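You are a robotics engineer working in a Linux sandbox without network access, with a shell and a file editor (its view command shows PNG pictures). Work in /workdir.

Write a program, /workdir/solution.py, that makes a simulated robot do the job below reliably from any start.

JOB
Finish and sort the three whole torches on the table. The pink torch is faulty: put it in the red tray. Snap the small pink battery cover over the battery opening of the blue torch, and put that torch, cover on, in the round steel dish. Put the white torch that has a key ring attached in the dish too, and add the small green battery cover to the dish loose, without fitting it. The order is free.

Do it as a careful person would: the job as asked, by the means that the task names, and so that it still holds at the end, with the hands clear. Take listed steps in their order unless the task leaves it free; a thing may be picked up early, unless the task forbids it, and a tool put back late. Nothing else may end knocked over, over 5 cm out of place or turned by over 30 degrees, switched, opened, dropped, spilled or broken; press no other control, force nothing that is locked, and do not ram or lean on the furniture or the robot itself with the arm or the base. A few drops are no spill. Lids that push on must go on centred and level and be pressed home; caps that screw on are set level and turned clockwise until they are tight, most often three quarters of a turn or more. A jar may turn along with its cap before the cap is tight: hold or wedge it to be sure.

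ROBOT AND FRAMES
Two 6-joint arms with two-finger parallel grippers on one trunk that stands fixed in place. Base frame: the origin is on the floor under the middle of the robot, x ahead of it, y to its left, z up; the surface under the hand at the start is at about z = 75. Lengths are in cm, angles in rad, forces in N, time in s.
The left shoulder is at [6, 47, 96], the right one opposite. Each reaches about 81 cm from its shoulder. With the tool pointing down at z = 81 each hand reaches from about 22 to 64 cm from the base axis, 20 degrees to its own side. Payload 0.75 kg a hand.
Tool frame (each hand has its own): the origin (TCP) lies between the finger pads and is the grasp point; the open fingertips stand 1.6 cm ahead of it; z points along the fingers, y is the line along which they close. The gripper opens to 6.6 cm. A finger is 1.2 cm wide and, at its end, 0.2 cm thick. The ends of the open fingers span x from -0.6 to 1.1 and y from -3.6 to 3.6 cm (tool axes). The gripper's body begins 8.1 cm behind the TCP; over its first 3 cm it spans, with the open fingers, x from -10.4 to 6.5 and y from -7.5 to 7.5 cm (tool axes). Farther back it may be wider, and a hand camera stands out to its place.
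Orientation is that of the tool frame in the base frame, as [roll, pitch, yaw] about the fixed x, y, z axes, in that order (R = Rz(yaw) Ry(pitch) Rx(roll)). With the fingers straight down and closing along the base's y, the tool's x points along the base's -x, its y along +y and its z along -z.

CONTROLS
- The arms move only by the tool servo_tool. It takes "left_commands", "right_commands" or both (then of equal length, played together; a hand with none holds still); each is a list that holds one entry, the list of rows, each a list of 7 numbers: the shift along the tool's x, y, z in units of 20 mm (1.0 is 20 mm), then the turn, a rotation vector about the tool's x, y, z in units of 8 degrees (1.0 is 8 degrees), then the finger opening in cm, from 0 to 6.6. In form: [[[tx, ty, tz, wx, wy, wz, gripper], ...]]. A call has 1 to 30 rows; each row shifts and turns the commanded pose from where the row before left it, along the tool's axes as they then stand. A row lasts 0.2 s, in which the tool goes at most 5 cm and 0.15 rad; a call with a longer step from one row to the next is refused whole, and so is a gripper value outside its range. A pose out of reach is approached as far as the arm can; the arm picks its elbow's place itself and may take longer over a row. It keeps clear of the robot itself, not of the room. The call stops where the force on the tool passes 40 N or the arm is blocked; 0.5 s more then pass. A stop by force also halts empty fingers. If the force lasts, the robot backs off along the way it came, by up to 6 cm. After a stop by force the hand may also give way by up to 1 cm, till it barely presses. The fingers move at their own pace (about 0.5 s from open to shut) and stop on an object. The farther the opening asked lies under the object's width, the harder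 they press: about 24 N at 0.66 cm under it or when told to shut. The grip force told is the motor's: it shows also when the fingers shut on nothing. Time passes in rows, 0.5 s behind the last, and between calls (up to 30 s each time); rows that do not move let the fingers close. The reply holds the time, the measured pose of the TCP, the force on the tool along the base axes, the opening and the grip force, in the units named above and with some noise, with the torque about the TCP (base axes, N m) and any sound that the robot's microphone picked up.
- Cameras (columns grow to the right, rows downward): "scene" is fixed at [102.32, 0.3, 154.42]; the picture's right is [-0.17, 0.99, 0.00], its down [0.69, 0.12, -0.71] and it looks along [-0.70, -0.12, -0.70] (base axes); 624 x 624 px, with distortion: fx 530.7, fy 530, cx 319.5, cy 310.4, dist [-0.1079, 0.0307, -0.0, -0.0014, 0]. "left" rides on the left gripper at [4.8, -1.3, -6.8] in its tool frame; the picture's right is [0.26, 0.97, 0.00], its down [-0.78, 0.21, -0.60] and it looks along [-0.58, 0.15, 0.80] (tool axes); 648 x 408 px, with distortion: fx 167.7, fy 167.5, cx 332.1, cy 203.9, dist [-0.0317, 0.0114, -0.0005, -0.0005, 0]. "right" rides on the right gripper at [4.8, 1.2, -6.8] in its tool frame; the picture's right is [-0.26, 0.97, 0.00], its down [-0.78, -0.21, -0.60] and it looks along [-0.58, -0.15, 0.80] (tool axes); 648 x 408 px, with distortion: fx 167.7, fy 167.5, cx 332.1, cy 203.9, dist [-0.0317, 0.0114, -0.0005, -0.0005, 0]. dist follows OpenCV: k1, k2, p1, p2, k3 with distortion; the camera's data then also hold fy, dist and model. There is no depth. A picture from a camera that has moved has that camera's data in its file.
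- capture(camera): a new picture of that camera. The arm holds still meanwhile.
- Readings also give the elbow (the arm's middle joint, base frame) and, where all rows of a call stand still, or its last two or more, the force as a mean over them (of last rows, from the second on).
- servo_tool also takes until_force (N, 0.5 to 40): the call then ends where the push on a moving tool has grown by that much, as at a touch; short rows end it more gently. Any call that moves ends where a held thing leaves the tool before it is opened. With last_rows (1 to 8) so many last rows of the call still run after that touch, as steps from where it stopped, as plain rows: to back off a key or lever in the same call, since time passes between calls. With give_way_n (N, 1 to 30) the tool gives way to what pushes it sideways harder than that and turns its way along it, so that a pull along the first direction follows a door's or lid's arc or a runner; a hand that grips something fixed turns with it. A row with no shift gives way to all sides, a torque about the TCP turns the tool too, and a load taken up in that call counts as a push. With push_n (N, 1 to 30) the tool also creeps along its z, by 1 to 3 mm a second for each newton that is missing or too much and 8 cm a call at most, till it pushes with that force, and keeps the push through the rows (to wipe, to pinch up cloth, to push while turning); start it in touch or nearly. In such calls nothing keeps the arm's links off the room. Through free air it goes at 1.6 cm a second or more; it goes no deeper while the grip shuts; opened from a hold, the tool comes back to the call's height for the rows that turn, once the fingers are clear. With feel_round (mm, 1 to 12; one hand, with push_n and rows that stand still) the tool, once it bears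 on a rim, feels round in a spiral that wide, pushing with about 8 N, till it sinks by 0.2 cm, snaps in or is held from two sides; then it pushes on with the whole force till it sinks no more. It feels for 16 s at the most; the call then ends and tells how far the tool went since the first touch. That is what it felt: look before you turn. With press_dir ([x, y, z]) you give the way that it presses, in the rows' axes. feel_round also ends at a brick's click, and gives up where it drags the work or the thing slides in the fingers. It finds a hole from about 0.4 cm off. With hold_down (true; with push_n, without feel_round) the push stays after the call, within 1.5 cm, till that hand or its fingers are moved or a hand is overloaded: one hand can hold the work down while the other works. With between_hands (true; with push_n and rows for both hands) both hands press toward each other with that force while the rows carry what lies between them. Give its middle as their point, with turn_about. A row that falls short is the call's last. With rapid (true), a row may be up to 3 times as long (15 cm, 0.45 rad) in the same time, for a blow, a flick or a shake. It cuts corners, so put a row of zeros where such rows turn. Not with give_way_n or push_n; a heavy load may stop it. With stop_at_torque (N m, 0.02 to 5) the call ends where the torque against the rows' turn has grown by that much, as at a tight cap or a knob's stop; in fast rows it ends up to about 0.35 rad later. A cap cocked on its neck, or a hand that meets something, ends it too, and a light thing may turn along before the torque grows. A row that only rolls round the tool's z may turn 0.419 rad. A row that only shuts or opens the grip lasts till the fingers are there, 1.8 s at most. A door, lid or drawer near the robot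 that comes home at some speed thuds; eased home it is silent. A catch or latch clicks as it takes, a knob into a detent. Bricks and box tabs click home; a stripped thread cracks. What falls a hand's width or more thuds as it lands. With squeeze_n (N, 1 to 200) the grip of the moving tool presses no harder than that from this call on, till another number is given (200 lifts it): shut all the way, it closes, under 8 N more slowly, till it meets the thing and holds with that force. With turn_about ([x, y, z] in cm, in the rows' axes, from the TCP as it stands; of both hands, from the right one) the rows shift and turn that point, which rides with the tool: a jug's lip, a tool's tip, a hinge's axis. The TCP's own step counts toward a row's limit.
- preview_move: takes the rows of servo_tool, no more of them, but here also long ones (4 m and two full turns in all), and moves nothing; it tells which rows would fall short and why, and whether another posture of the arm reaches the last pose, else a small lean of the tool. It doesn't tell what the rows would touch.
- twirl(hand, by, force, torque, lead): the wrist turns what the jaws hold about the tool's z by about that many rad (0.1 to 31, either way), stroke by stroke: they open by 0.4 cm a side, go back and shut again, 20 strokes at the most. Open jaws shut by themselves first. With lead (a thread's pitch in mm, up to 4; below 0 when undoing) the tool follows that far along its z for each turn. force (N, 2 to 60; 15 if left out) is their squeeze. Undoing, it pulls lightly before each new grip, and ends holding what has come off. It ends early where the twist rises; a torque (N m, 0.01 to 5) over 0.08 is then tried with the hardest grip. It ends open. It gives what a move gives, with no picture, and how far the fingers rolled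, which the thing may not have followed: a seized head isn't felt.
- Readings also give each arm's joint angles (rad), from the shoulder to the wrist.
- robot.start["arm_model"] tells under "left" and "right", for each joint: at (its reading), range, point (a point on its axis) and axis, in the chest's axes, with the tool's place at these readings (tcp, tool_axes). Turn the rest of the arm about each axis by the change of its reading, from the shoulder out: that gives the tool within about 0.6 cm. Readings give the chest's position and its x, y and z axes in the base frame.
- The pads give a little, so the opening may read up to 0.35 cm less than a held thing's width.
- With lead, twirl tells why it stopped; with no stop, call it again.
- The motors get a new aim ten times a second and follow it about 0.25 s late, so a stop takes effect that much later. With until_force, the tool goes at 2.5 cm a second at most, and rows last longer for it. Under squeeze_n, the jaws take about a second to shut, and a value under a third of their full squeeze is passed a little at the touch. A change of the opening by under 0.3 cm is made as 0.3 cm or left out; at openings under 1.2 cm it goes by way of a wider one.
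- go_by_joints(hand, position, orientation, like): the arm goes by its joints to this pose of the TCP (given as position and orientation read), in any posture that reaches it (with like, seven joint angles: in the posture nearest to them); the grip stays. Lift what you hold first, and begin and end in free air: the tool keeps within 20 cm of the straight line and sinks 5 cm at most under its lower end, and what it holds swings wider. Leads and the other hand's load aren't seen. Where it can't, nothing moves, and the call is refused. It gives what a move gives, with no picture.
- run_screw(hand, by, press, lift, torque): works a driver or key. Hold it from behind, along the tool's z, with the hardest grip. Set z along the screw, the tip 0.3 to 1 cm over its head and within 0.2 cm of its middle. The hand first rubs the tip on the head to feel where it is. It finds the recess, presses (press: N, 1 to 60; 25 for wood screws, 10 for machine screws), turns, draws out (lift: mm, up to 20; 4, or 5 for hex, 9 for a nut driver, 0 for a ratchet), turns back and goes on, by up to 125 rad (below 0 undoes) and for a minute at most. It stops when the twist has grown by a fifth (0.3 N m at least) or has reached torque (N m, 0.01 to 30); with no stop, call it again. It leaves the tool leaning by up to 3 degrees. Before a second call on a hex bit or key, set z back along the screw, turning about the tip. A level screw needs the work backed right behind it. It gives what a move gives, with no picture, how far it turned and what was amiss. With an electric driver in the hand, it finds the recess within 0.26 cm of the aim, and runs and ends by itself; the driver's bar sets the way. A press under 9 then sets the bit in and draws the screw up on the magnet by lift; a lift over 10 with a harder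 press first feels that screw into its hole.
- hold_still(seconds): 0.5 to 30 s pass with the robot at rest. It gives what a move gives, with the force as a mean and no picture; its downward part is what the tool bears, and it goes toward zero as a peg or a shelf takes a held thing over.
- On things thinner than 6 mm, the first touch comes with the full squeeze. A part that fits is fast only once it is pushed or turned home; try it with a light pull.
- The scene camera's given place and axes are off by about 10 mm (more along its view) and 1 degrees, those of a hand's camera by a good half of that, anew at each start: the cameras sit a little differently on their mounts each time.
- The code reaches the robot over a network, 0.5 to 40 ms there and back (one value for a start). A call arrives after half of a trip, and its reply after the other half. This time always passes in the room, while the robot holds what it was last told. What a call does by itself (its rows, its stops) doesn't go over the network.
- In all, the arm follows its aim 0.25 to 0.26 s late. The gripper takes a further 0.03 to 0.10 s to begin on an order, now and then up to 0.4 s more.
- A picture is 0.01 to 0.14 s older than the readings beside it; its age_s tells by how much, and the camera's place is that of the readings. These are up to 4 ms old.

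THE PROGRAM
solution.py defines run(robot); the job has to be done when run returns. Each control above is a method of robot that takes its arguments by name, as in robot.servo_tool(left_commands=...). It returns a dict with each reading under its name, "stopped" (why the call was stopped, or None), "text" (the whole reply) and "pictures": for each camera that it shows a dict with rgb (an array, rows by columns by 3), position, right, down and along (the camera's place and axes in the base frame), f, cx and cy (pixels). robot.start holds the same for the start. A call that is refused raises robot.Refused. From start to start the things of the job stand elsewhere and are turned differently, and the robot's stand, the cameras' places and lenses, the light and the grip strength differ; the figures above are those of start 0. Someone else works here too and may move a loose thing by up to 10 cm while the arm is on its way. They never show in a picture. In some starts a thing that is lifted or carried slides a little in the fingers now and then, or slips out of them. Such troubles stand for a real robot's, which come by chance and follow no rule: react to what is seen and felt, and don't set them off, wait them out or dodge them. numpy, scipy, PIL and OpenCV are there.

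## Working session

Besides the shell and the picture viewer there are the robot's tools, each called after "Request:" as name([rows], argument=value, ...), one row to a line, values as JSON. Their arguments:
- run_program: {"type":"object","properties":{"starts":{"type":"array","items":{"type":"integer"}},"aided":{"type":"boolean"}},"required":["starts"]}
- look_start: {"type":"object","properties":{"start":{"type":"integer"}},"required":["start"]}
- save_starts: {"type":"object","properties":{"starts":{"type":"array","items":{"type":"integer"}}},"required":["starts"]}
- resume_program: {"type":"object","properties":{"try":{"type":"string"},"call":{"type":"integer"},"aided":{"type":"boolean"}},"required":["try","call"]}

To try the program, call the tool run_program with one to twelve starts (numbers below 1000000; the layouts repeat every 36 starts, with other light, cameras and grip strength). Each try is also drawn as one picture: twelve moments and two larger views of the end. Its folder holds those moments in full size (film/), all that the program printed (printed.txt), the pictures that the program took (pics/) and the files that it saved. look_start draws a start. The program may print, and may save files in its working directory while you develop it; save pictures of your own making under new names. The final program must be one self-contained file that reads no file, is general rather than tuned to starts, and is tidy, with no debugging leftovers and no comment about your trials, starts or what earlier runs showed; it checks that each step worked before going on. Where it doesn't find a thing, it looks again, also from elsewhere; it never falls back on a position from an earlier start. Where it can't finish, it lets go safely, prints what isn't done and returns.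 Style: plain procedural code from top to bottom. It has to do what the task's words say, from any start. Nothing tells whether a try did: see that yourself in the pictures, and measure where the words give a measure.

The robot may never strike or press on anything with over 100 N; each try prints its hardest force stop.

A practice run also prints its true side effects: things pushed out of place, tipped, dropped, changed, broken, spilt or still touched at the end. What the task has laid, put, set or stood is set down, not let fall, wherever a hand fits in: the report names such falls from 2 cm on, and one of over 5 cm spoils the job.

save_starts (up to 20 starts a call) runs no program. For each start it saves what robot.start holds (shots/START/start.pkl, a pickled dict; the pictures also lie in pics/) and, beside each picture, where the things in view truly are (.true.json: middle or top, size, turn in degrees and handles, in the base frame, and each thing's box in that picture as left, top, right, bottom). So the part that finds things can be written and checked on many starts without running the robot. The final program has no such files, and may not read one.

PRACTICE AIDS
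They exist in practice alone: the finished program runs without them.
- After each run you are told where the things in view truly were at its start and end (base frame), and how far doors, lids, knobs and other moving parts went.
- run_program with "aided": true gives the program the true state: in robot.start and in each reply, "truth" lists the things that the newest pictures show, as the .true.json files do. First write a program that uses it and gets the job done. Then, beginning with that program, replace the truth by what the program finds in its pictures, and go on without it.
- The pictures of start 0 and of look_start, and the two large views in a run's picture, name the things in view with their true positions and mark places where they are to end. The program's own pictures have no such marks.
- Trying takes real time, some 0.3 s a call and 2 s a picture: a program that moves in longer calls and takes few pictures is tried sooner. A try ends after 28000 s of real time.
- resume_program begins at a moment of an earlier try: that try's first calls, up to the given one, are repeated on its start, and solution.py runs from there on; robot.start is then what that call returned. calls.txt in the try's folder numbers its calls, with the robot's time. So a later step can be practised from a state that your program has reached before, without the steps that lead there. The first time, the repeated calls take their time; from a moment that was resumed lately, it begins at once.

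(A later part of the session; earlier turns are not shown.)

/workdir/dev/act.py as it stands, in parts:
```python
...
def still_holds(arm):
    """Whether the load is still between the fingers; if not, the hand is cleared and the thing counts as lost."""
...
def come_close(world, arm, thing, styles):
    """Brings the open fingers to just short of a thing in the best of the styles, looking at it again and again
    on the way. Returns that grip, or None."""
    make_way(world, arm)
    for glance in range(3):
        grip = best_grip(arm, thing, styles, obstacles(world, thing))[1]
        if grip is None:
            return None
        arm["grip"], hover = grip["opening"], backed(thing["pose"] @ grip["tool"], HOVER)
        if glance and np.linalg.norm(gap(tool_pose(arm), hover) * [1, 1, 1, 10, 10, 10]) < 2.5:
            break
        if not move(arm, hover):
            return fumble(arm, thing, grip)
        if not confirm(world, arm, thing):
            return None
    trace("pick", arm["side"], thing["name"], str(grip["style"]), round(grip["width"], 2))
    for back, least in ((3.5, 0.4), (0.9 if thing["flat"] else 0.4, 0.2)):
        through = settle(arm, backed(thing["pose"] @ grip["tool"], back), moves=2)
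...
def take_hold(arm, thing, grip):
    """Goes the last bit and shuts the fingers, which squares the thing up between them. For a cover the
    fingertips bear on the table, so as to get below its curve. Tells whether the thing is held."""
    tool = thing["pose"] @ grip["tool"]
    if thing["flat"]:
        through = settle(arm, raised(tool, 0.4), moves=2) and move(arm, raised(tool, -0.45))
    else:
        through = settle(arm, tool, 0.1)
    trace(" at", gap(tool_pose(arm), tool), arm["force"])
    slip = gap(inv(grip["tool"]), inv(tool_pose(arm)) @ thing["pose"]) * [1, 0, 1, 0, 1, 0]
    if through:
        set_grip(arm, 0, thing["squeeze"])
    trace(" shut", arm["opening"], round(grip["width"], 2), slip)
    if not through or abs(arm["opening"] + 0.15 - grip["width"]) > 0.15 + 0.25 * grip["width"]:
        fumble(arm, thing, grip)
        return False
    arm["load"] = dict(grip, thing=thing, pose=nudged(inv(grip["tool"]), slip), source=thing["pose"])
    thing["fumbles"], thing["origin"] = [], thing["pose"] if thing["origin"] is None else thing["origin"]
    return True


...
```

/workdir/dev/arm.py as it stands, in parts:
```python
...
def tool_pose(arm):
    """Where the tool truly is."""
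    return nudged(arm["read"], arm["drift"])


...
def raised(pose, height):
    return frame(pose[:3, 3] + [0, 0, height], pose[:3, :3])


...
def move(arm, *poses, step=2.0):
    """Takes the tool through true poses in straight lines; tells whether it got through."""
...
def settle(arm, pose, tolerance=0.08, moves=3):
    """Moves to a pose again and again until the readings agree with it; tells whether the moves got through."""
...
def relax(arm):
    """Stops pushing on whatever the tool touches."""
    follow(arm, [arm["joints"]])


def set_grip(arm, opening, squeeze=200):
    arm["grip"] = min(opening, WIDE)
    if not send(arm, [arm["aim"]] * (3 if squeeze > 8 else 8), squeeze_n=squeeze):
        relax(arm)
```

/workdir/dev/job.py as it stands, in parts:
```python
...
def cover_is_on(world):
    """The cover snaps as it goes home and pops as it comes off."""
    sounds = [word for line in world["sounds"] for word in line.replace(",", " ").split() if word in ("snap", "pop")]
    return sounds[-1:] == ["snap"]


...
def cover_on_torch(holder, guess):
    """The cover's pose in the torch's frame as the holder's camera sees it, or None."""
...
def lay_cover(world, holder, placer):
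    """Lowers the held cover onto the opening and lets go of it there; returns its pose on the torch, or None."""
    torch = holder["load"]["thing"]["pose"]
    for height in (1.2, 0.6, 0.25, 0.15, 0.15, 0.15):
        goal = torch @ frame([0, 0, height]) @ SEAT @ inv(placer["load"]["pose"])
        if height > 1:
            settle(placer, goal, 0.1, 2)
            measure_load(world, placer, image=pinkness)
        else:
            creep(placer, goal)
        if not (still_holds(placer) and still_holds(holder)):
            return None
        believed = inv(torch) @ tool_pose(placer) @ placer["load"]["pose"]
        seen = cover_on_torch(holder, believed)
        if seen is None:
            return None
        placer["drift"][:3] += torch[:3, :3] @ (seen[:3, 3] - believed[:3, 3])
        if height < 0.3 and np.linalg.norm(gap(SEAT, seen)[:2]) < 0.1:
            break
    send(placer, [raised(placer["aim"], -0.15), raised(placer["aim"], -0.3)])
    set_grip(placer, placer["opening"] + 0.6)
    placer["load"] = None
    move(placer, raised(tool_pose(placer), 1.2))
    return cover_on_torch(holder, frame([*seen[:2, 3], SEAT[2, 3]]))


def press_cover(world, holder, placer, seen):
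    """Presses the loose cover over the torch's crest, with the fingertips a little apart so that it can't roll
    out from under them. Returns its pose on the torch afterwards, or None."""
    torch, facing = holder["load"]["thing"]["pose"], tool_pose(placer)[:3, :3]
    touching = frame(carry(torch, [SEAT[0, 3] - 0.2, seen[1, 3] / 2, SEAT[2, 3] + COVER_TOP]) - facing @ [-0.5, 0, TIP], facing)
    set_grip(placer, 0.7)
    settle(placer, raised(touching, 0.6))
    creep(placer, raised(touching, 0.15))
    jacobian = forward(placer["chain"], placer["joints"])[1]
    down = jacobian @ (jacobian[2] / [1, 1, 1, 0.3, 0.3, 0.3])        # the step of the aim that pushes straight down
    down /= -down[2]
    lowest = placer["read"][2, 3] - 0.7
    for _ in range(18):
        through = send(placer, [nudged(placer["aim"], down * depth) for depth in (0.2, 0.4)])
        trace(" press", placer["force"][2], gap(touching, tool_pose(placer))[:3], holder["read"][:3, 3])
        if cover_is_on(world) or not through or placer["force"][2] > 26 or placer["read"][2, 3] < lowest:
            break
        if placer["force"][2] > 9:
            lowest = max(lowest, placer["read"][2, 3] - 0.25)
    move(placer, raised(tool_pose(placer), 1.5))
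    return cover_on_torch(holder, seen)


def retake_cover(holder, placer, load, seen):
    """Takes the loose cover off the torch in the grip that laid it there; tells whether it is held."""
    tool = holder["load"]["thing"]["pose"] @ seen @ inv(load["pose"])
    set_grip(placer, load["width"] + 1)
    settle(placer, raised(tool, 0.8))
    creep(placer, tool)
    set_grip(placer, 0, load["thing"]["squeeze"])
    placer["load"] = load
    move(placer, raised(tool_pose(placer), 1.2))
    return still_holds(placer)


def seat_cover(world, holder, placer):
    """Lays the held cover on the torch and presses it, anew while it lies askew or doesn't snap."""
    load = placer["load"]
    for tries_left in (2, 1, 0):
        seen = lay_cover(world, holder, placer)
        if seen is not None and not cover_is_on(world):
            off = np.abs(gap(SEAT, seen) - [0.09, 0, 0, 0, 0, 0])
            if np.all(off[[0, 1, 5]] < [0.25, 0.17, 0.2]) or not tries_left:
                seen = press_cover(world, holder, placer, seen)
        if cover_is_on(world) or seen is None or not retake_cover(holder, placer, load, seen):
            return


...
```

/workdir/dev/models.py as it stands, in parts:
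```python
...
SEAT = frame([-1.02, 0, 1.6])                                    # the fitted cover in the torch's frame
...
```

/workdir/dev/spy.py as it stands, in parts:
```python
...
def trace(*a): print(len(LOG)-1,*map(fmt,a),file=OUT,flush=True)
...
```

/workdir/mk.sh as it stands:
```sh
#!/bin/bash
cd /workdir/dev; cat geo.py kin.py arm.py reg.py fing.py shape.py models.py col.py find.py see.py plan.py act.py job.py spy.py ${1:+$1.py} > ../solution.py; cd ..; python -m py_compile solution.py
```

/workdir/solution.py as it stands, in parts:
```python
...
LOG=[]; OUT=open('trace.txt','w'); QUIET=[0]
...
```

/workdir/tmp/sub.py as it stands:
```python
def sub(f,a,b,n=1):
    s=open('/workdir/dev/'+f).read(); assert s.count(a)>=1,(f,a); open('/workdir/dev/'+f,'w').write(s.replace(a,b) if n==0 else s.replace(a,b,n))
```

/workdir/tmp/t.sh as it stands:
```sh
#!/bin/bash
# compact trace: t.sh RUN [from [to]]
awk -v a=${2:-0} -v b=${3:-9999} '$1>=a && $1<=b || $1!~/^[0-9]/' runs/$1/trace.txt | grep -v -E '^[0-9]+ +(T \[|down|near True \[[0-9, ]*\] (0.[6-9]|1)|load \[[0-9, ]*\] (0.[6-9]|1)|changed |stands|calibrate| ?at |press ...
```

```bash
cd /workdir; cp -r dev dev_067; cat > tmp/ed.py <<'E'
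from sub import sub
sub('job.py','''    placer["load"] = None
    move(placer, raised(tool_pose(placer), 1.2))
''','''    placer["load"] = None
    settle(placer, raised(tool_pose(placer), 1.2), 0.5)
''')
sub('job.py','''    set_grip(placer, 0.7)
    settle(placer, raised(touching, 0.6))
''','''    settle(placer, raised(touching, 0.6))
    set_grip(placer, 0.7)
''')
sub('job.py','''    move(placer, raised(tool_pose(placer), 1.5))
    return cover_on_torch(holder, seen)''','''    settle(placer, raised(tool_pose(placer), 1.5), 0.5)
    return cover_on_torch(holder, seen)''')
sub('job.py','''    placer["load"] = load
    move(placer, raised(tool_pose(placer), 1.2))
''','''    placer["load"] = load
    settle(placer, raised(tool_pose(placer), 1.2), 0.5)
''')
sub('job.py','''    """Lays the held cover on the torch and presses it, anew while it lies askew or doesn't snap."""
''','''    """Lays the held cover on the torch and presses it, anew while it lies askew or doesn't snap. One that has
    left the fingers early but caught in the opening is pressed as it lies."""
''')
sub('job.py','''        if cover_is_on(world) or seen is None or not retake_cover(holder, placer, load, seen):
            return
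''','''        if cover_is_on(world) or seen is None or not tries_left or not retake_cover(holder, placer, load, seen):
            break
    for _ in range(3):
        if cover_is_on(world) or placer["load"] or not still_holds(holder):
            return
        seen = cover_on_torch(holder, raised(SEAT, 0.15))
        if seen is None:
            return
        press_cover(world, holder, placer, seen)
''')
sub('act.py','''        if grip is None:
            return None
        arm["grip"], hover''','''        if grip is None:
            thing["pose"] = None
            return None
        arm["grip"], hover''')
sub('act.py','''        set_grip(arm, 0, thing["squeeze"])
    trace(" shut"''','''        set_grip(arm, 0, thing["squeeze"])
    if through and thing["flat"] and arm["opening"] > grip["width"]:        # held back by their friction on the table
        trace(" held back", arm["opening"])
        relax(arm)
        set_grip(arm, 0, thing["squeeze"])
    trace(" shut"''')
E
cd tmp && python ed.py; cd ..; sed -n '/^def seat_cover/,/^def turn_over/p' dev/job.py; cat dev/replay.txt; sed -n 205,222p runs/067_start64/calls.txt
```

```text
def seat_cover(world, holder, placer):
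    """Lays the held cover on the torch and presses it, anew while it lies askew or doesn't snap. One that has
    left the fingers early but caught in the opening is pressed as it lies."""
    load = placer["load"]
    for tries_left in (2, 1, 0):
        seen = lay_cover(world, holder, placer)
        if seen is not None and not cover_is_on(world):
            off = np.abs(gap(SEAT, seen) - [0.09, 0, 0, 0, 0, 0])
            if np.all(off[[0, 1, 5]] < [0.25, 0.17, 0.2]) or not tries_left:
                seen = press_cover(world, holder, placer, seen)
        if cover_is_on(world) or seen is None or not tries_left or not retake_cover(holder, placer, load, seen):
            break
    for _ in range(3):
        if cover_is_on(world) or placer["load"] or not still_holds(holder):
            return
        seen = cover_on_torch(holder, raised(SEAT, 0.15))
        if seen is None:
            return
        press_cover(world, holder, placer, seen)


def turn_over(world, cover):
055_start18 141
205 454.4 s servo_tool
206 455.1 s servo_tool
207 455.9 s servo_tool
208 456.6 s servo_tool
209 457.4 s servo_tool
210 458.1 s servo_tool
211 458.8 s servo_tool
212 458.9 s capture
213 459.6 s servo_tool
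214 461.2 s servo_tool
215 462.5 s servo_tool
216 465.3 s servo_tool
217 471.6 s servo_tool
218 475.6 s servo_tool
219 475.6 s capture
220 485.9 s servo_tool
221 487.6 s servo_tool
222 487.6 s capture
```

```bash
cd /workdir; echo "067_start64 214" > dev/replay.txt; ./mk.sh
```

```text
(no output)
```

Request:
resume_program(try="067_start64", call=214)

```text
start 64: the program ran to its end; ended at 461 s after 0 calls; force stops 0; side effects: blue torch is still touched; blue torch/cap is still touched; picture: runs/068_start64/film.png
truly, at the start (base frame, cm): torch middle [43.2, 9.6, 76.5], turned -87.0 degrees; red reject tray middle [31.6, 27.9, 76.7], turned 59.0 degrees; covered torch middle [26.6, -12.1, 76.5], turned -134.0 degrees; steel parts dish middle [46.7, -9.3, 76.7], turned -86.0 degrees; battery cover middle [32.8, -23.2, 75.2], turned -170.0 degrees; torch middle [64.9, -27.9, 76.2], turned -69.0 degrees; battery cover middle [35.0, 5.0, 75.2], turned 90.0 degrees; mating upper half middle [57.0, 8.8, 75.7], turned 41.0 degrees; lower shell middle [58.5, 4.9, 75.7], turned 71.0 degrees; light module middle [58.4, -1.1, 75.7], turned -131.0 degrees; light module middle [58.1, -7.0, 75.5], turned -96.0 degrees; mating upper half middle [63.0, 4.3, 75.7], turned -166.0 degrees; light module middle [61.6, -2.7, 75.7], turned -106.0 degrees; mating upper half middle [64.1, 1.3, 75.9], turned 112.0 degrees; mating upper half middle [64.9, 8.5, 75.5], turned 161.0 degrees; light module middle [62.3, -5.5, 75.7], turned 59.0 degrees
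truly, at the end (base frame, cm): torch middle [33.2, 29.0, 76.6], turned -59.0 degrees; red reject tray middle [31.6, 27.9, 76.7], turned 59.0 degrees; covered torch middle [31.5, -3.5, 76.5], turned 90.0 degrees; steel parts dish middle [46.7, -9.3, 76.7], turned -86.0 degrees; battery cover middle [46.8, -9.3, 75.6], turned -136.0 degrees; torch middle [46.4, -7.8, 76.7], turned 28.0 degrees; battery cover middle [31.5, -4.3, 78.5], turned 99.0 degrees; light module middle [58.1, -7.0, 75.5], turned -96.0 degrees; light module middle [58.4, -1.1, 75.7], turned -131.0 degrees; mating upper half middle [57.0, 8.8, 75.7], turned 41.0 degrees; lower shell middle [58.5, 4.9, 75.7], turned 71.0 degrees; light module middle [61.6, -2.7, 75.7], turned -106.0 degrees; light module middle [62.3, -5.5, 75.7], turned 59.0 degrees; light module middle [62.0, -10.9, 75.5], turned -80.0 degrees; mating upper half middle [63.0, 4.3, 75.7], turned -166.0 degrees; mating upper half middle [64.1, 1.3, 75.9], turned 112.0 degrees
truly, parts that move: press lever turns from 0 (shut) to 100 (open) degrees: -0 at the start, -0 to -0 on the way, -0 at the end; press ram slides from 0 (shut) to 52 (open) mm: -0 at the start, -0 to -0 on the way, -0 at the end; screwdriver direction slider slides from 0 (shut) to 7 (open) mm: 0 at the start, 0 to 0 on the way, 0 at the end; screwdriver run key slides from 0 (shut) to 2 (open) mm: -0 at the start, -0 to -0 on the way, -0 at the end; tuck box lid turns from 0 (shut) to 150 (open) degrees: -0 at the start, -0 to -0 on the way, -0 at the end
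Traceback (most recent call last):
  File "solution.py", line 1827, in run
    try: _run(Spy(robot))
         ~~~~^^^^^^^^^^^^
  File "solution.py", line 1771, in run
    sort_thing(world, thing, vessel, aside)
    ~~~~~~~~~~^^^^^^^^^^^^^^^^^^^^^^^^^^^^^
  File "solution.py", line 1743, in sort_thing
    let_go_there = ready and deliver(world, thing, vessel, aside)
                             ~~~~~~~^^^^^^^^^^^^^^^^^^^^^^^^^^^^^
  File "solution.py", line 1714, in deliver
    if arm is None or not pick(world, arm, thing, styles):
                          ~~~~^^^^^^^^^^^^^^^^^^^^^^^^^^^
  File "solution.py", line 1346, in pick
    grip = come_close(world, arm, thing, styles)
  File "solution.py", line 1288, in come_close
    if not move(arm, hover):
           ~~~~^^^^^^^^^^^^
  File "solution.py", line 328, in move
    return follow(arm, path[1:])
  File "solution.py", line 305, in follow
    if not send(arm, aims + [aims[-1]] * 3 + [forward(arm["chain"], path[-1] - arm["sag"])[0]]):
           ~~~~^^^^^^^^^^^^^^^^^^^^^^^^^^^^^^^^^^^^^^^^^^^^^^^^^^^^^^^^^^^^^^^^^^^^^^^^^^^^^^^^
  File "solution.py", line 283, in send
    reply = arm["robot"].servo_tool(**{arm["side"] + "_commands": [rows[first:first + 30]]}, **options)
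  File "solution.py", line 1808, in f
    if d['tag']!=name: raise RuntimeError('replay')
                       ^^^^^^^^^^^^^^^^^^^^^^^^^^^^
RuntimeError: replay
```

```bash
cd /workdir; grep -m3 -B3 MISMATCH runs/068_start64/trace.txt | cut -c1-140; awk '$1>=62 && $1<=68' runs/067_start64/trace.txt | cut -c1-140
```

```text
62  hollow 0.005
65  at [ 0.12 -0.18  0.01 -0.1  -0.1   0.5 ] [-2.3  0.7 10.2]
66  held back 1.47
66 MISMATCH servo_tool servo_tool
67 MISMATCH servo_tool servo_tool
68  shut 2.82 1.27 [-0.09 -0.   -0.01  0.   -0.1  -0.  ]
68 MISMATCH servo_tool servo_tool
62  near True [136] 1.0 <[ 33.65 -23.53  75.  ] [   0.    0. -169.]>
62  hollow 0.005
65  at [ 0.12 -0.18  0.01 -0.1  -0.1   0.5 ] [-2.3  0.7 10.2]
66  shut 1.47 1.27 [-0.09 -0.   -0.01  0.   -0.1  -0.  ]
66 put in green cover <[47.38 -9.47 77.5 ] [-180.    9. -135.]>
67 lost green cover 0.0
```

```bash
cd /workdir; sed -i 's/if through and thing\["flat"\] and arm\["opening"\] > grip\["width"\]:/if len(LOG)>214 and through and thing["flat"] and arm["opening"] > grip["width"]:/' solution.py; grep -c "len(LOG)>214" solution.py
```

```text
1
```

Request:
resume_program(try="067_start64", call=214)

```text
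start 64: the program ran to its end; ended at 574 s after 51 calls; force stops 0; side effects: none; picture: runs/069_start64/film.png
truly, at the start (base frame, cm): torch middle [43.2, 9.6, 76.5], turned -87.0 degrees; red reject tray middle [31.6, 27.9, 76.7], turned 59.0 degrees; covered torch middle [26.6, -12.1, 76.5], turned -134.0 degrees; steel parts dish middle [46.7, -9.3, 76.7], turned -86.0 degrees; battery cover middle [32.8, -23.2, 75.2], turned -170.0 degrees; torch middle [64.9, -27.9, 76.2], turned -69.0 degrees; battery cover middle [35.0, 5.0, 75.2], turned 90.0 degrees; mating upper half middle [57.0, 8.8, 75.7], turned 41.0 degrees; lower shell middle [58.5, 4.9, 75.7], turned 71.0 degrees; light module middle [58.4, -1.1, 75.7], turned -131.0 degrees; light module middle [58.1, -7.0, 75.5], turned -96.0 degrees; mating upper half middle [63.0, 4.3, 75.7], turned -166.0 degrees; light module middle [61.6, -2.7, 75.7], turned -106.0 degrees; mating upper half middle [64.1, 1.3, 75.9], turned 112.0 degrees; mating upper half middle [64.9, 8.5, 75.5], turned 161.0 degrees; light module middle [62.3, -5.5, 75.7], turned 59.0 degrees
truly, at the end (base frame, cm): torch middle [33.2, 29.0, 76.6], turned -59.0 degrees; red reject tray middle [31.6, 27.9, 76.7], turned 59.0 degrees; covered torch middle [50.2, -10.1, 76.8], turned 28.0 degrees; steel parts dish middle [49.1, -9.4, 76.7], turned -84.0 degrees; battery cover middle [49.0, -9.4, 75.6], turned -134.0 degrees; torch middle [48.7, -7.8, 76.7], turned 28.0 degrees; press lever middle [53.9, 46.2, 100.2], turned to -0.0 degrees (shut 0.0, open 100.0); press ram middle [59.0, 42.0, 91.0], slid to -0.0 (shut 0.0, open 5.2); screw jar middle [46.0, 61.0, 78.0], turned 90.0 degrees; microfibre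 cloth middle [29.8, -71.3, 75.3], its own corners [[40.6, -81.5, 75.3], [40.1, -61.1, 75.3], [19.5, -61.5, 75.3], [20.0, -81.9, 75.4]], 100% lying open; index card middle [51.0, -62.0, 75.1], turned 90.0 degrees; battery cover middle [49.1, -9.6, 78.5], turned 36.0 degrees; hair tie middle [66.7, -41.2, 81.1], turned 90.0 degrees; tuck box lid middle [67.0, -42.0, 80.4], turned to -0.0 degrees (shut 0.0, open 150.0)
truly, parts that move: press lever turns from 0 (shut) to 100 (open) degrees: -0 at the start, -0 to -0 on the way, -0 at the end; press ram slides from 0 (shut) to 52 (open) mm: -0 at the start, -0 to -0 on the way, -0 at the end; module switch slides from 0 (shut) to 0 (open) mm: -0 at the start, -0 to -0 on the way, -0 at the end; torch button slides from 0 (shut) to 1 (open) mm: -0 at the start, -0 to -0 on the way, -0 at the end; tuck box lid turns from 0 (shut) to 150 (open) degrees: -0 at the start, -0 to -0 on the way, -0 at the end
```

```bash
cd /workdir; awk '$1>=212' runs/069_start64/trace.txt | grep -v changed | cut -c1-150
```

```text
212  cover 0.67 [-0.03  0.03  0.63 -0.2   0.4   0.2 ] [-0.01  0.11  0.63 -0.2   0.4   0.2 ]
214 !! stopped in row 1 (left hand): the held thing left the tool; the commanded pose is now the measured one
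214 lost pink cover 0.0
217  cover 0.55 [0.   0.   0.15 0.   0.   0.  ] [ 0.1   0.01  0.15  0.   -0.   10.8 ]
234  press 8.1 [0.02 0.01 0.11] [31.68 -4.91 77.45]
235  press 9.3 [ 0.02 -0.01  0.1 ] [31.68 -4.91 77.45]
236  press 11.8 [ 0.01 -0.05  0.06] [31.68 -4.91 77.45]
237  press 12.7 [ 0.02 -0.06  0.05] [31.68 -4.91 77.45]
238  press 12.8 [ 0.01 -0.05  0.02] [31.68 -4.91 77.45]
239  press 17.2 [-0.02 -0.03  0.01] [31.68 -4.91 77.45]
240 !! heard: snap
240  press 19.9 [-0.01  0.02 -0.09] [31.68 -4.91 77.45]
242  cover 0.64 [ 0.1   0.01  0.15  0.   -0.   10.8 ] [ 0.06 -0.05  0.15 -0.    0.    8.9 ]
244 put in blue torch <[ 47.61 -11.53  78.92] [180. -26.  30.]>
247   stands dish 0.12 [0.28 0.2 ]
248   stands dish 0.15 [0.25 0.11]
250   sight dish 0.81 <[49.92 -9.45 75.  ] [-1.  1.  1.]>
250 put in blue torch <[ 50.01 -11.65  78.92] [180. -26.  30.]>
252   stands dish 0.53 [ 0.06 -0.02]
255  down 2.7 [-0.01 -0.04  0.   -0.2   0.2  -0.1 ] [-0.9  0.1 -1. ] 2.18
256  down 2.1 [-0.02 -0.01 -0.17 -0.    0.2  -0.2 ] [-4.9 -4.1 -1.6] 2.18
257  down 1.5 [ 0.05  0.04  0.11  0.1  -0.2   0.1 ] [ 4.8  4.9 -2.4] 2.18
258  down 1.0 [-0.08  0.   -0.09  0.    0.    0.3 ] [ 2.8  1.1 -1.3] 2.18
259  down 0.5 [ 0.03 -0.03 -0.07  0.1  -0.2  -0.3 ] [-1.7 -1.6 -0.6] 2.18
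260  down 0 [-0.02 -0.03  0.03  0.   -0.2   0.2 ] [-2.5 -1.2 -0.9] 2.18
265   sight dish 0.82 <[49.94 -9.46 75.  ] [-1.  2.  2.]>
265   sight white torch
265   sight blue torch 0.6 <[63.73 44.75 76.5 ] [  0.   7. -94.]> 0.57 [ 51.58 -11.72] 0.56 [38.97 43.8 ]
265   sight green cover
265 SORTED blue torch True True
265 real time 159
```

```bash
cd /workdir; ./mk.sh
```

```text
(no output)
```

Request:
run_program(starts=[8,9,11,13,16,19,20,21])

```text
start 8: the program ran to its end; ended at 891 s after 478 calls; force stops 0; side effects: none; picture: runs/070_start8/film.png
truly, at the start (base frame, cm): torch middle [42.1, 8.3, 76.5], turned 111.0 degrees; red reject tray middle [35.3, 32.2, 76.7], turned 95.0 degrees; covered torch middle [22.9, -1.1, 76.5], turned 20.0 degrees; steel parts dish middle [40.3, -9.6, 76.7], turned 71.0 degrees; battery cover middle [30.0, -37.7, 75.2], turned 2.0 degrees; torch middle [59.9, -27.9, 76.2], turned -69.0 degrees; battery cover middle [30.0, 5.0, 75.2], turned 90.0 degrees; mating upper half middle [52.0, 8.8, 75.7], turned 41.0 degrees; lower shell middle [53.5, 4.9, 75.7], turned 71.0 degrees; light module middle [53.4, -1.1, 75.7], turned -131.0 degrees; mating upper half middle [58.0, 4.3, 75.7], turned -166.0 degrees; light module middle [53.1, -7.0, 75.5], turned -96.0 degrees; light module middle [56.6, -2.7, 75.7], turned -106.0 degrees; mating upper half middle [59.9, 8.5, 75.5], turned 161.0 degrees; mating upper half middle [59.1, 1.3, 75.9], turned 112.0 degrees; light module middle [57.3, -5.5, 75.7], turned 59.0 degrees
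truly, at the end (base frame, cm): torch middle [36.3, 34.5, 76.6], turned 166.0 degrees; red reject tray middle [35.3, 32.2, 76.7], turned 95.0 degrees; covered torch middle [42.1, -12.0, 76.9], turned 53.0 degrees; steel parts dish middle [40.3, -9.6, 76.7], turned 71.0 degrees; battery cover middle [40.3, -9.6, 75.6], turned 31.0 degrees; torch middle [39.5, -8.8, 76.7], turned 32.0 degrees; press lever middle [48.9, 46.2, 100.2], turned to -0.0 degrees (shut 0.0, open 100.0); press ram middle [54.0, 42.0, 91.0], slid to -0.0 (shut 0.0, open 5.2); battery cover middle [42.2, -12.9, 78.7], turned 53.0 degrees; hair tie middle [61.7, -41.2, 81.1], turned 90.0 degrees; index card middle [46.0, -62.0, 75.1], turned 90.0 degrees; tuck box lid middle [62.0, -42.0, 80.4], turned to -0.0 degrees (shut 0.0, open 150.0); microfibre cloth middle [24.8, -71.3, 75.3], its own corners [[35.6, -81.5, 75.3], [35.1, -61.1, 75.3], [14.5, -61.5, 75.3], [15.0, -81.9, 75.4]], 100% lying open; tuck box middle [61.7, -42.0, 77.7], turned 90.0 degrees; mating upper half middle [52.0, 8.8, 75.7], turned 41.0 degrees
truly, parts that move: press lever turns from 0 (shut) to 100 (open) degrees: -0 at the start, -0 to -0 on the way, -0 at the end; press ram slides from 0 (shut) to 52 (open) mm: -0 at the start, -0 to -0 on the way, -0 at the end; screwdriver direction slider slides from 0 (shut) to 7 (open) mm: 0 at the start, 0 to 0 on the way, 0 at the end; screwdriver run key slides from 0 (shut) to 2 (open) mm: -0 at the start, -0 to -0 on the way, -0 at the end; tuck box lid turns from 0 (shut) to 150 (open) degrees: -0 at the start, -0 to -0 on the way, -0 at the end; torch button slides from 0 (shut) to 1 (open) mm: -0 at the start, -0 to -0 on the way, -0 at the end; module switch slides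 from 0 (shut) to 0 (open) mm: -0 at the start, -0 to -0 on the way, -0 at the end

start 9: the program ran to its end; ended at 533 s after 273 calls; force stops 0; side effects: battery cover was let fall 4 cm into its place; picture: runs/070_start9/film.png
truly, at the start (base frame, cm): torch middle [43.5, 10.0, 76.5], turned 60.0 degrees; red reject tray middle [38.0, 25.3, 76.7], turned 36.0 degrees; covered torch middle [36.8, -16.9, 76.5], turned 109.0 degrees; steel parts dish middle [50.3, -19.1, 76.7], turned -76.0 degrees; battery cover middle [26.9, -25.1, 75.2], turned -110.0 degrees; torch middle [64.9, -27.9, 76.2], turned -69.0 degrees; battery cover middle [35.0, 5.0, 75.2], turned 90.0 degrees; mating upper half middle [57.0, 8.8, 75.7], turned 41.0 degrees; lower shell middle [58.5, 4.9, 75.7], turned 71.0 degrees; light module middle [58.4, -1.1, 75.7], turned -131.0 degrees; mating upper half middle [63.0, 4.4, 75.7], turned -166.0 degrees; light module middle [58.1, -6.9, 75.5], turned -96.0 degrees; press lever middle [53.9, 46.2, 100.2], turned to -0.0 degrees (shut 0.0, open 100.0); light module middle [61.6, -2.7, 75.7], turned -106.0 degrees; mating upper half middle [64.9, 8.5, 75.5], turned 161.0 degrees; mating upper half middle [64.1, 1.4, 75.9], turned 112.0 degrees
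truly, at the end (base frame, cm): torch middle [39.0, 27.2, 76.6], turned 145.0 degrees; red reject tray middle [38.0, 25.3, 76.7], turned 36.0 degrees; covered torch middle [51.4, -20.6, 76.8], turned 26.0 degrees; steel parts dish middle [50.3, -19.1, 76.7], turned -76.0 degrees; battery cover middle [47.8, -17.3, 75.6], turned -103.0 degrees; torch middle [50.1, -18.3, 76.6], turned 25.0 degrees; press ram middle [59.0, 42.0, 91.0], slid to -0.0 (shut 0.0, open 5.2); battery cover middle [50.2, -19.9, 78.3], turned 27.0 degrees; microfibre cloth middle [29.8, -71.3, 75.3], its own corners [[40.7, -81.5, 75.3], [40.2, -61.0, 75.3], [19.6, -61.5, 75.3], [20.1, -81.9, 75.4]], 100% lying open; index card middle [51.0, -62.0, 75.1], turned 90.0 degrees; hair tie middle [66.7, -41.2, 81.1], turned 90.0 degrees; tuck box lid middle [67.0, -42.0, 80.4], turned to -0.0 degrees (shut 0.0, open 150.0)
truly, parts that move: press lever turns from 0 (shut) to 100 (open) degrees: -0 at the start, -0 to -0 on the way, -0 at the end; press ram slides from 0 (shut) to 52 (open) mm: -0 at the start, -0 to -0 on the way, -0 at the end; screwdriver direction slider slides from 0 (shut) to 7 (open) mm: 0 at the start, 0 to 0 on the way, 0 at the end; screwdriver run key slides from 0 (shut) to 2 (open) mm: -0 at the start, -0 to -0 on the way, -0 at the end; tuck box lid turns from 0 (shut) to 150 (open) degrees: -0 at the start, -0 to -0 on the way, -0 at the end; torch button slides from 0 (shut) to 1 (open) mm: -0 at the start, -0 to -0 on the way, -0 at the end; module switch slides from 0 (shut) to 0 (open) mm: -0 at the start, -0 to -0 on the way, -0 at the end

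start 11: the program ran to its end; ended at 504 s after 254 calls; force stops 0; side effects: none; picture: runs/070_start11/film.png
truly, at the start (base frame, cm): torch middle [46.9, 2.9, 76.5], turned -101.0 degrees; red reject tray middle [42.3, 31.0, 76.7], turned 85.0 degrees; covered torch middle [26.0, -10.5, 76.5], turned -133.0 degrees; steel parts dish middle [49.1, -26.0, 76.7], turned 170.0 degrees; battery cover middle [32.1, -13.7, 75.2], turned -76.0 degrees; torch middle [69.9, -27.9, 76.2], turned -69.0 degrees; battery cover middle [40.0, 5.0, 75.2], turned 90.0 degrees; light module middle [63.1, -7.0, 75.5], turned -96.0 degrees; light module middle [67.0, -10.9, 75.5], turned -80.0 degrees; light module middle [63.4, -1.1, 75.7], turned -131.0 degrees; light module middle [67.3, -5.5, 75.7], turned 59.0 degrees; light module middle [66.6, -2.7, 75.7], turned -106.0 degrees; light module middle [72.7, -15.7, 75.7], turned -17.0 degrees; lower shell middle [63.5, 4.9, 75.7], turned 71.0 degrees; hair tie middle [71.7, -41.2, 81.1], turned 90.0 degrees
truly, at the end (base frame, cm): torch middle [43.5, 32.5, 76.6], turned -23.0 degrees; red reject tray middle [42.3, 31.0, 76.7], turned 85.0 degrees; covered torch middle [50.4, -28.4, 76.9], turned 15.0 degrees; steel parts dish middle [49.6, -26.6, 76.7], turned 169.0 degrees; torch middle [49.8, -25.1, 76.7], turned 9.0 degrees; press lever middle [58.9, 46.2, 100.2], turned to -0.0 degrees (shut 0.0, open 100.0); battery cover middle [49.8, -29.0, 78.8], turned 24.0 degrees; press ram middle [64.0, 42.0, 91.0], slid to -0.0 (shut 0.0, open 5.2); screw jar middle [51.0, 61.0, 78.0], turned 90.0 degrees; microfibre cloth middle [34.8, -71.3, 75.3], its own corners [[45.6, -81.5, 75.3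], [45.1, -61.1, 75.3], [24.5, -61.5, 75.3], [25.0, -81.9, 75.4]], 100% lying open; index card middle [56.0, -62.0, 75.1], turned 90.0 degrees
truly, parts that move: press lever turns from 0 (shut) to 100 (open) degrees: -0 at the start, -0 to -0 on the way, -0 at the end; press ram slides from 0 (shut) to 52 (open) mm: -0 at the start, -0 to -0 on the way, -0 at the end; screwdriver direction slider slides from 0 (shut) to 7 (open) mm: 0 at the start, 0 to 0 on the way, 0 at the end; tuck box lid turns from 0 (shut) to 150 (open) degrees: -0 at the start, -0 to -0 on the way, -0 at the end; torch button slides from 0 (shut) to 1 (open) mm: -0 at the start, -0 to -0 on the way, -0 at the end

start 13: the program ran to its end; ended at 2282 s after 659 calls; force stops 0; side effects: none; picture: runs/070_start13/film.png
truly, at the start (base frame, cm): torch middle [41.8, -3.3, 76.5], turned -134.0 degrees; red reject tray middle [38.6, 27.9, 76.7], turned -165.0 degrees; covered torch middle [32.7, -16.1, 76.5], turned -13.0 degrees; steel parts dish middle [49.4, -14.9, 76.7], turned -90.0 degrees; battery cover middle [24.2, -30.7, 75.2], turned -31.0 degrees; torch middle [65.0, -32.9, 76.2], turned -69.0 degrees; battery cover middle [35.0, 0.0, 75.2], turned 90.0 degrees; mating upper half middle [57.0, 3.8, 75.7], turned 41.0 degrees; lower shell middle [58.5, -0.1, 75.7], turned 71.0 degrees; light module middle [58.4, -6.1, 75.7], turned -131.0 degrees; light module middle [58.1, -11.9, 75.5], turned -96.0 degrees; mating upper half middle [63.0, -0.6, 75.7], turned -166.0 degrees; light module middle [61.6, -7.7, 75.7], turned -106.0 degrees; mating upper half middle [64.9, 3.5, 75.5], turned 161.0 degrees; mating upper half middle [64.1, -3.6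, 75.9], turned 112.0 degrees; light module middle [62.3, -10.5, 75.7], turned 59.0 degrees
truly, at the end (base frame, cm): torch middle [37.7, 25.9, 76.6], turned -21.0 degrees; red reject tray middle [38.6, 27.9, 76.7], turned -165.0 degrees; covered torch middle [37.6, -7.9, 76.6], turned -27.0 degrees; steel parts dish middle [49.4, -14.9, 76.7], turned -90.0 degrees; battery cover middle [49.2, -14.9, 75.6], turned -134.0 degrees; torch middle [49.1, -12.9, 76.6], turned -168.0 degrees; press lever middle [53.9, 41.2, 100.2], turned to -0.0 degrees (shut 0.0, open 100.0); press ram middle [59.0, 37.0, 91.0], slid to -0.0 (shut 0.0, open 5.2); screw jar middle [46.0, 56.0, 78.0], turned 90.0 degrees; index card middle [51.0, -67.0, 75.1], turned 90.0 degrees; hair tie middle [66.7, -46.2, 81.1], turned 90.0 degrees; microfibre cloth middle [29.8, -76.3, 75.3], its own corners [[40.7, -86.5, 75.3], [40.2, -66.0, 75.3], [19.6, -66.5, 75.3], [20.1, -86.9, 75.4]], 100% lying open; battery cover middle [35.0, 0.0, 75.2], turned 90.0 degrees; tuck box lid middle [67.0, -47.0, 80.4], turned to -0.0 degrees (shut 0.0, open 150.0)
truly, parts that move: press lever turns from 0 (shut) to 100 (open) degrees: -0 at the start, -0 to -0 on the way, -0 at the end; press ram slides from 0 (shut) to 52 (open) mm: -0 at the start, -0 to -0 on the way, -0 at the end; screwdriver direction slider slides from 0 (shut) to 7 (open) mm: 0 at the start, 0 to 0 on the way, 0 at the end; screwdriver run key slides from 0 (shut) to 2 (open) mm: -0 at the start, -0 to -0 on the way, -0 at the end; tuck box lid turns from 0 (shut) to 150 (open) degrees: -0 at the start, -0 to -0 on the way, -0 at the end; module switch slides from 0 (shut) to 0 (open) mm: -0 at the start, -0 to -0 on the way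, -0 at the end; torch button slides from 0 (shut) to 1 (open) mm: -0 at the start, -0 to -0 on the way, -0 at the end
Not done: the pink cover is not on the blue torch.
Not done: the blue torch is not in the dish.

start 16: the program ran to its end; ended at 469 s after 247 calls; force stops 0; side effects: none; picture: runs/070_start16/film.png
truly, at the start (base frame, cm): torch middle [46.9, 17.9, 76.5], turned 156.0 degrees; red reject tray middle [28.9, 29.7, 76.7], turned -144.0 degrees; covered torch middle [29.1, -7.4, 76.5], turned -95.0 degrees; steel parts dish middle [49.9, -19.4, 76.7], turned 115.0 degrees; battery cover middle [28.5, -15.9, 75.2], turned 111.0 degrees; torch middle [64.9, -22.9, 76.2], turned -69.0 degrees; battery cover middle [35.0, 10.0, 75.2], turned 90.0 degrees; mating upper half middle [57.0, 13.8, 75.7], turned 41.0 degrees; lower shell middle [58.5, 9.9, 75.7], turned 71.0 degrees; light module middle [58.4, 3.9, 75.7], turned -131.0 degrees; mating upper half middle [63.0, 9.4, 75.7], turned -166.0 degrees; mating upper half middle [64.9, 13.5, 75.5], turned 161.0 degrees; light module middle [58.1, -1.9, 75.5], turned -96.0 degrees; light module middle [61.6, 2.3, 75.7], turned -106.0 degrees; mating upper half middle [64.1, 6.4, 75.9], turned 112.0 degrees; mating upper half middle [67.3, 7.9, 77.3], turned 121.0 degrees
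truly, at the end (base frame, cm): torch middle [28.6, 29.7, 76.9], turned 150.0 degrees; red reject tray middle [28.9, 29.7, 76.7], turned -144.0 degrees; covered torch middle [51.1, -21.3, 76.6], turned 35.0 degrees; steel parts dish middle [49.9, -19.4, 76.7], turned 115.0 degrees; torch middle [49.5, -17.7, 76.7], turned 15.0 degrees; press lever middle [53.9, 51.2, 100.2], turned to -0.0 degrees (shut 0.0, open 100.0); press ram middle [59.0, 47.0, 91.0], slid to -0.0 (shut 0.0, open 5.2); battery cover middle [51.3, -23.3, 77.1], turned 35.0 degrees; microfibre cloth middle [29.8, -66.3, 75.3], its own corners [[40.7, -76.5, 75.3], [40.2, -56.0, 75.3], [19.6, -56.5, 75.3], [20.1, -76.9, 75.4]], 100% lying open; index card middle [51.0, -57.0, 75.1], turned 90.0 degrees; screw jar middle [46.0, 66.0, 78.0], turned 90.0 degrees; hair tie middle [66.7, -36.2, 81.1], turned 90.0 degrees; tuck box lid middle [67.0, -37.0, 80.4], turned to -0.0 degrees (shut 0.0, open 150.0); mating upper half middle [57.0, 13.8, 75.7], turned 41.0 degrees
truly, parts that move: press lever turns from 0 (shut) to 100 (open) degrees: -0 at the start, -0 to -0 on the way, -0 at the end; press ram slides from 0 (shut) to 52 (open) mm: -0 at the start, -0 to -0 on the way, -0 at the end; screwdriver direction slider slides from 0 (shut) to 7 (open) mm: 0 at the start, 0 to 0 on the way, 0 at the end; tuck box lid turns from 0 (shut) to 150 (open) degrees: -0 at the start, -0 to -0 on the way, -0 at the end; torch button slides from 0 (shut) to 1 (open) mm: -0 at the start, -0 to -0 on the way, -0 at the end

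start 19: the program ran to its end; ended at 1949 s after 532 calls; force stops 0; side effects: none; picture: runs/070_start19/film.png
truly, at the start (base frame, cm): torch middle [49.7, 20.0, 76.5], turned 142.0 degrees; red reject tray middle [32.2, 25.7, 76.7], turned -125.0 degrees; covered torch middle [29.9, 0.2, 76.5], turned -176.0 degrees; steel parts dish middle [48.4, 0.2, 76.7], turned 76.0 degrees; battery cover middle [30.1, -25.8, 75.2], turned 31.0 degrees; torch middle [69.9, -17.9, 76.2], turned -69.0 degrees; battery cover middle [40.0, 15.0, 75.2], turned 90.0 degrees; mating upper half middle [62.0, 18.8, 75.7], turned 41.0 degrees; lower shell middle [63.5, 14.9, 75.7], turned 71.0 degrees; light module middle [63.4, 8.9, 75.7], turned -131.0 degrees
truly, at the end (base frame, cm): torch middle [30.2, 24.5, 76.6], turned 127.0 degrees; red reject tray middle [32.2, 25.7, 76.7], turned -126.0 degrees; covered torch middle [29.9, 0.2, 76.5], turned -176.0 degrees; steel parts dish middle [47.7, 0.8, 76.7], turned 76.0 degrees; battery cover middle [48.2, 1.2, 75.6], turned 48.0 degrees; torch middle [49.1, 1.8, 77.0], turned 162.0 degrees; battery cover middle [40.0, 15.0, 75.2], turned 90.0 degrees; microfibre cloth middle [34.8, -61.3, 75.3], its own corners [[45.6, -71.5, 75.3], [45.1, -51.1, 75.3], [24.5, -51.5, 75.3], [25.0, -71.9, 75.4]], 100% lying open; press lever middle [58.9, 56.2, 100.2], turned to -0.0 degrees (shut 0.0, open 100.0); press ram middle [64.0, 52.0, 91.0], slid to -0.0 (shut 0.0, open 5.2); index card middle [56.0, -52.0, 75.1], turned 90.0 degrees
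truly, parts that move: press lever turns from 0 (shut) to 100 (open) degrees: -0 at the start, -0 to -0 on the way, -0 at the end; press ram slides from 0 (shut) to 52 (open) mm: -0 at the start, -0 to -0 on the way, -0 at the end; tuck box lid turns from 0 (shut) to 150 (open) degrees: -0 at the start, -0 to -0 on the way, -0 at the end; torch button slides from 0 (shut) to 1 (open) mm: -0 at the start, -0 to -0 on the way, -0 at the end
Not done: the pink cover is not on the blue torch.
Not done: the blue torch is not in the dish.

start 20: the program ran to its end; ended at 621 s after 307 calls; force stops 0; side effects: none; picture: runs/070_start20/film.png
truly, at the start (base frame, cm): torch middle [46.9, 8.9, 76.5], turned -85.0 degrees; red reject tray middle [36.9, 22.7, 76.7], turned 153.0 degrees; covered torch middle [27.8, 9.3, 76.5], turned -117.0 degrees; steel parts dish middle [45.6, -6.9, 76.7], turned -40.0 degrees; battery cover middle [22.8, -12.5, 75.2], turned -124.0 degrees; torch middle [64.9, -22.9, 76.2], turned -69.0 degrees; battery cover middle [35.0, 10.0, 75.2], turned 90.0 degrees; light module middle [58.1, -2.0, 75.5], turned -96.0 degrees; light module middle [62.0, -5.9, 75.5], turned -80.0 degrees; light module middle [58.4, 3.9, 75.7], turned -131.0 degrees; light module middle [62.3, -0.5, 75.7], turned 59.0 degrees; mating upper half middle [57.0, 13.8, 75.7], turned 41.0 degrees; light module middle [61.6, 2.3, 75.7], turned -106.0 degrees; lower shell middle [58.5, 9.9, 75.7], turned 71.0 degrees; light module middle [67.7, -10.7, 75.7], turned -17.0 degrees
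truly, at the end (base frame, cm): torch middle [34.4, 19.0, 77.0], turned -30.0 degrees; red reject tray middle [36.9, 22.7, 76.7], turned 153.0 degrees; covered torch middle [47.1, -8.2, 76.6], turned 54.0 degrees; steel parts dish middle [46.2, -6.9, 76.7], turned -40.0 degrees; battery cover middle [46.3, -6.7, 77.2], turned -127.0 degrees; torch middle [44.5, -5.5, 76.6], turned -131.0 degrees; press lever middle [53.9, 51.2, 100.2], turned to -0.0 degrees (shut 0.0, open 100.0); press ram middle [59.0, 47.0, 91.0], slid to -0.0 (shut 0.0, open 5.2); microfibre cloth middle [29.8, -66.3, 75.3], its own corners [[40.6, -76.5, 75.3], [40.1, -56.1, 75.3], [19.5, -56.5, 75.3], [20.0, -76.9, 75.4]], 100% lying open; index card middle [51.0, -57.0, 75.1], turned 90.0 degrees; battery cover middle [45.2, -7.9, 76.1], turned 54.0 degrees; torch button middle [43.2, -5.3, 76.5], slid to -0.0 (shut 0.0, open 0.1); hair tie middle [66.7, -36.2, 81.1], turned 90.0 degrees; mating upper half middle [57.0, 13.8, 75.7], turned 41.0 degrees; tuck box lid middle [67.0, -37.0, 80.4], turned to -0.0 degrees (shut 0.0, open 150.0)
truly, parts that move: press lever turns from 0 (shut) to 100 (open) degrees: -0 at the start, -0 to -0 on the way, -0 at the end; press ram slides from 0 (shut) to 52 (open) mm: -0 at the start, -0 to -0 on the way, -0 at the end; tuck box lid turns from 0 (shut) to 150 (open) degrees: -0 at the start, -0 to -0 on the way, -0 at the end; screwdriver direction slider slides from 0 (shut) to 7 (open) mm: 0 at the start, 0 to 0 on the way, 0 at the end; torch button slides from 0 (shut) to 1 (open) mm: -0 at the start, -0 to -0 on the way, -0 at the end; module switch slides from 0 (shut) to 0 (open) mm: -0 at the start, -0 to -0 on the way, -0 at the end

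start 21: the program ran to its end; ended at 525 s after 266 calls; force stops 0; side effects: none; picture: runs/070_start21/film.png
truly, at the start (base frame, cm): torch middle [44.4, 4.8, 76.5], turned -120.0 degrees; red reject tray middle [37.0, 28.6, 76.7], turned -38.0 degrees; covered torch middle [33.3, -0.4, 76.5], turned -17.0 degrees; steel parts dish middle [51.1, -15.6, 76.7], turned 170.0 degrees; battery cover middle [24.8, -9.5, 75.2], turned -69.0 degrees; torch middle [64.9, -22.9, 76.2], turned -69.0 degrees; battery cover middle [35.0, 10.0, 75.2], turned 90.0 degrees; mating upper half middle [57.0, 13.8, 75.7], turned 41.0 degrees; lower shell middle [58.5, 9.9, 75.7], turned 71.0 degrees; light module middle [58.4, 3.9, 75.7], turned -131.0 degrees; mating upper half middle [63.0, 9.3, 75.7], turned -166.0 degrees; mating upper half middle [64.9, 13.5, 75.5], turned 161.0 degrees; press ram middle [59.0, 47.0, 91.0], slid to -0.0 (shut 0.0, open 5.2); mating upper half middle [64.1, 6.3, 75.9], turned 112.0 degrees; mating upper half middle [68.5, 12.8, 77.5], turned 119.0 degrees; light module middle [61.6, 2.3, 75.7], turned -106.0 degrees
truly, at the end (base frame, cm): torch middle [36.2, 26.2, 76.6], turned -18.0 degrees; red reject tray middle [37.0, 28.6, 76.7], turned -38.0 degrees; covered torch middle [51.8, -17.5, 76.6], turned 43.0 degrees; steel parts dish middle [51.1, -15.6, 76.7], turned 170.0 degrees; battery cover middle [51.0, -16.0, 75.6], turned -133.0 degrees; torch middle [50.3, -14.2, 76.6], turned 42.0 degrees; press lever middle [53.9, 51.2, 100.2], turned to -0.0 degrees (shut 0.0, open 100.0); press ram middle [59.0, 47.0, 91.0], slid to -0.0 (shut 0.0, open 5.2); microfibre cloth middle [29.8, -66.3, 75.3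], its own corners [[40.6, -76.5, 75.3], [40.1, -56.1, 75.3], [19.5, -56.5, 75.3], [20.0, -76.9, 75.4]], 100% lying open; battery cover middle [49.9, -16.9, 77.2], turned 42.0 degrees; index card middle [51.0, -57.0, 75.1], turned 90.0 degrees; hair tie middle [66.7, -36.2, 81.1], turned 90.0 degrees; tuck box lid middle [67.0, -37.0, 80.4], turned to -0.0 degrees (shut 0.0, open 150.0); mating upper half middle [57.0, 13.8, 75.7], turned 41.0 degrees
truly, parts that move: press ram slides from 0 (shut) to 52 (open) mm: -0 at the start, -0 to -0 on the way, -0 at the end; press lever turns from 0 (shut) to 100 (open) degrees: -0 at the start, -0 to -0 on the way, -0 at the end; tuck box lid turns from 0 (shut) to 150 (open) degrees: -0 at the start, -0 to -0 on the way, -0 at the end; screwdriver direction slider slides from 0 (shut) to 7 (open) mm: 0 at the start, 0 to 0 on the way, 0 at the end; module switch slides from 0 (shut) to 0 (open) mm: -0 at the start, -0 to -0 on the way, -0 at the end; torch button slides from 0 (shut) to 1 (open) mm: -0 at the start, -0 to -0 on the way, -0 at the end
```

```bash
cd /workdir; W=150 tmp/t.sh 070_start19 0 30; W=150 tmp/t.sh 070_start19 125 230
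```

```text
26 map 7
27   sight dish 0.86 <[48.92  0.07 75.  ] [-1.  1.  1.]>
27   sight tray 0.87 <[32.66 25.63 75.  ] [ 1.  1. 54.]>
27   sight pink torch 0.82 <[49.9  19.69 76.2 ] [ 97.   0. 140.]>
27   sight white torch 0.85 <[ 70.47 -18.22  76.2 ] [-98.  -0. -69.]> 0.57 [ 57.58 -46.52]
27   sight blue torch 0.81 <[30.36 -0.03 76.5 ] [   1.    7. -175.]>
27   sight pink cover 0.87 <[40.49 14.87 75.  ] [-0. -0. 90.]>
27   sight green cover 0.92 <[ 30.47 -26.06  75.  ] [ 0. -0. 32.]>
27 reach pink torch 0.3 0.3
30 confirm pink torch 0.84 [272] <[50.34 19.91 76.5 ] [  0.   7. 141.]>
30 pick left pink torch (0, 0, 0, 2.4) 2.6
127   sight dish 0.82 <[48.26  0.7  75.  ] [-1.  1. -6.]>
127   sight white torch 0.57 <[ 57.58 -46.52  76.2 ] [ -97.   -0. -179.]>
127 SORTED white torch True True
127 reach pink cover 0.2 0.2
130 confirm pink cover 0.94 [199] <[40.54 14.85 75.  ] [ 0. -0. 90.]>
130 pick left pink cover (0, 0, 0, -0.2) 1.27
136  hollow 0.019
137 reach pink cover 1.2 0.2
137 reach blue torch 3.3 0.4
139 confirm blue torch 0.89 [192] <[30.46  0.08 76.52] [  -0.    7. -176.]>
142   sight blue torch 0.8 <[30.34 -0.04 76.5 ] [   1.    7. -175.]>
142 reach blue torch 3.2 0.4
145 confirm blue torch 0.88 [209] <[30.47  0.08 76.53] [  -0.    7. -176.]>
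148   sight blue torch 0.81 <[30.36 -0.03 76.5 ] [   1.    7. -175.]>
148 reach blue torch 3.3 0.4
151 confirm blue torch 0.88 [210] <[30.46  0.08 76.52] [  -0.    7. -176.]>
154   sight blue torch 0.8 <[30.34 -0.04 76.5 ] [   1.    7. -175.]>
154 reach blue torch 3.2 0.4
157 confirm blue torch 0.89 [205] <[30.45  0.08 76.52] [  -0.    7. -176.]>
160   sight blue torch 0.8 <[30.36 -0.04 76.5 ] [   1.    7. -175.]>
160 reach blue torch 3.2 0.4
163 confirm blue torch 0.89 [210] <[30.46  0.08 76.52] [  -0.    7. -176.]>
166   sight blue torch 0.81 <[30.36 -0.03 76.5 ] [   1.    7. -175.]>
166 reach blue torch 3.2 0.4
169 confirm blue torch 0.89 [209] <[30.46  0.08 76.52] [  -0.    7. -176.]>
172   sight blue torch 0.81 <[30.35 -0.03 76.5 ] [   1.    7. -175.]>
172 SORTED blue torch False False
172 reach pink cover 0.2 0.2
175 confirm pink cover 0.94 [196] <[40.53 14.85 75.  ] [ 0. -0. 90.]>
175 pick left pink cover (0, 0, 0, -0.2) 1.27
181  hollow 0.013
182 reach pink cover 1.2 0.2
182 reach blue torch 3.2 0.4
184 confirm blue torch 0.89 [202] <[30.45  0.08 76.52] [  -0.    7. -176.]>
187   sight blue torch 0.81 <[30.36 -0.03 76.5 ] [   1.    7. -175.]>
187 reach blue torch 3.2 0.4
190 confirm blue torch 0.89 [202] <[30.46  0.08 76.52] [  -0.    7. -176.]>
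193   sight blue torch 0.81 <[30.36 -0.03 76.5 ] [   1.    7. -175.]>
193 reach blue torch 3.2 0.4
196 confirm blue torch 0.88 [202] <[30.46  0.08 76.52] [  -0.    7. -176.]>
199   sight blue torch 0.81 <[30.36 -0.03 76.5 ] [   1.    7. -175.]>
199 reach blue torch 3.2 0.4
202 confirm blue torch 0.89 [212] <[30.46  0.08 76.52] [  -0.    7. -176.]>
205   sight blue torch 0.81 <[30.36 -0.03 76.5 ] [   1.    7. -175.]>
205 reach blue torch 3.2 0.4
208 confirm blue torch 0.88 [198] <[30.47  0.08 76.52] [  -0.    7. -176.]>
211   sight blue torch 0.81 <[30.35 -0.05 76.5 ] [   1.    7. -175.]>
211 reach blue torch 3.2 0.4
214 confirm blue torch 0.89 [205] <[30.45  0.08 76.52] [  -0.    7. -176.]>
217   sight blue torch 0.8 <[30.35 -0.03 76.5 ] [   1.    7. -175.]>
217 SORTED blue torch False False
217 reach pink cover 0.2 0.2
220 confirm pink cover 0.93 [200] <[40.53 14.84 75.  ] [ 0. -0. 90.]>
220 pick left pink cover (0, 0, 0, -0.2) 1.27
226  hollow 0.003
227 reach pink cover 1.2 0.2
227 reach blue torch 3.2 0.4
229 confirm blue torch 0.89 [182] <[30.47  0.08 76.52] [  -0.    7. -176.]>
```

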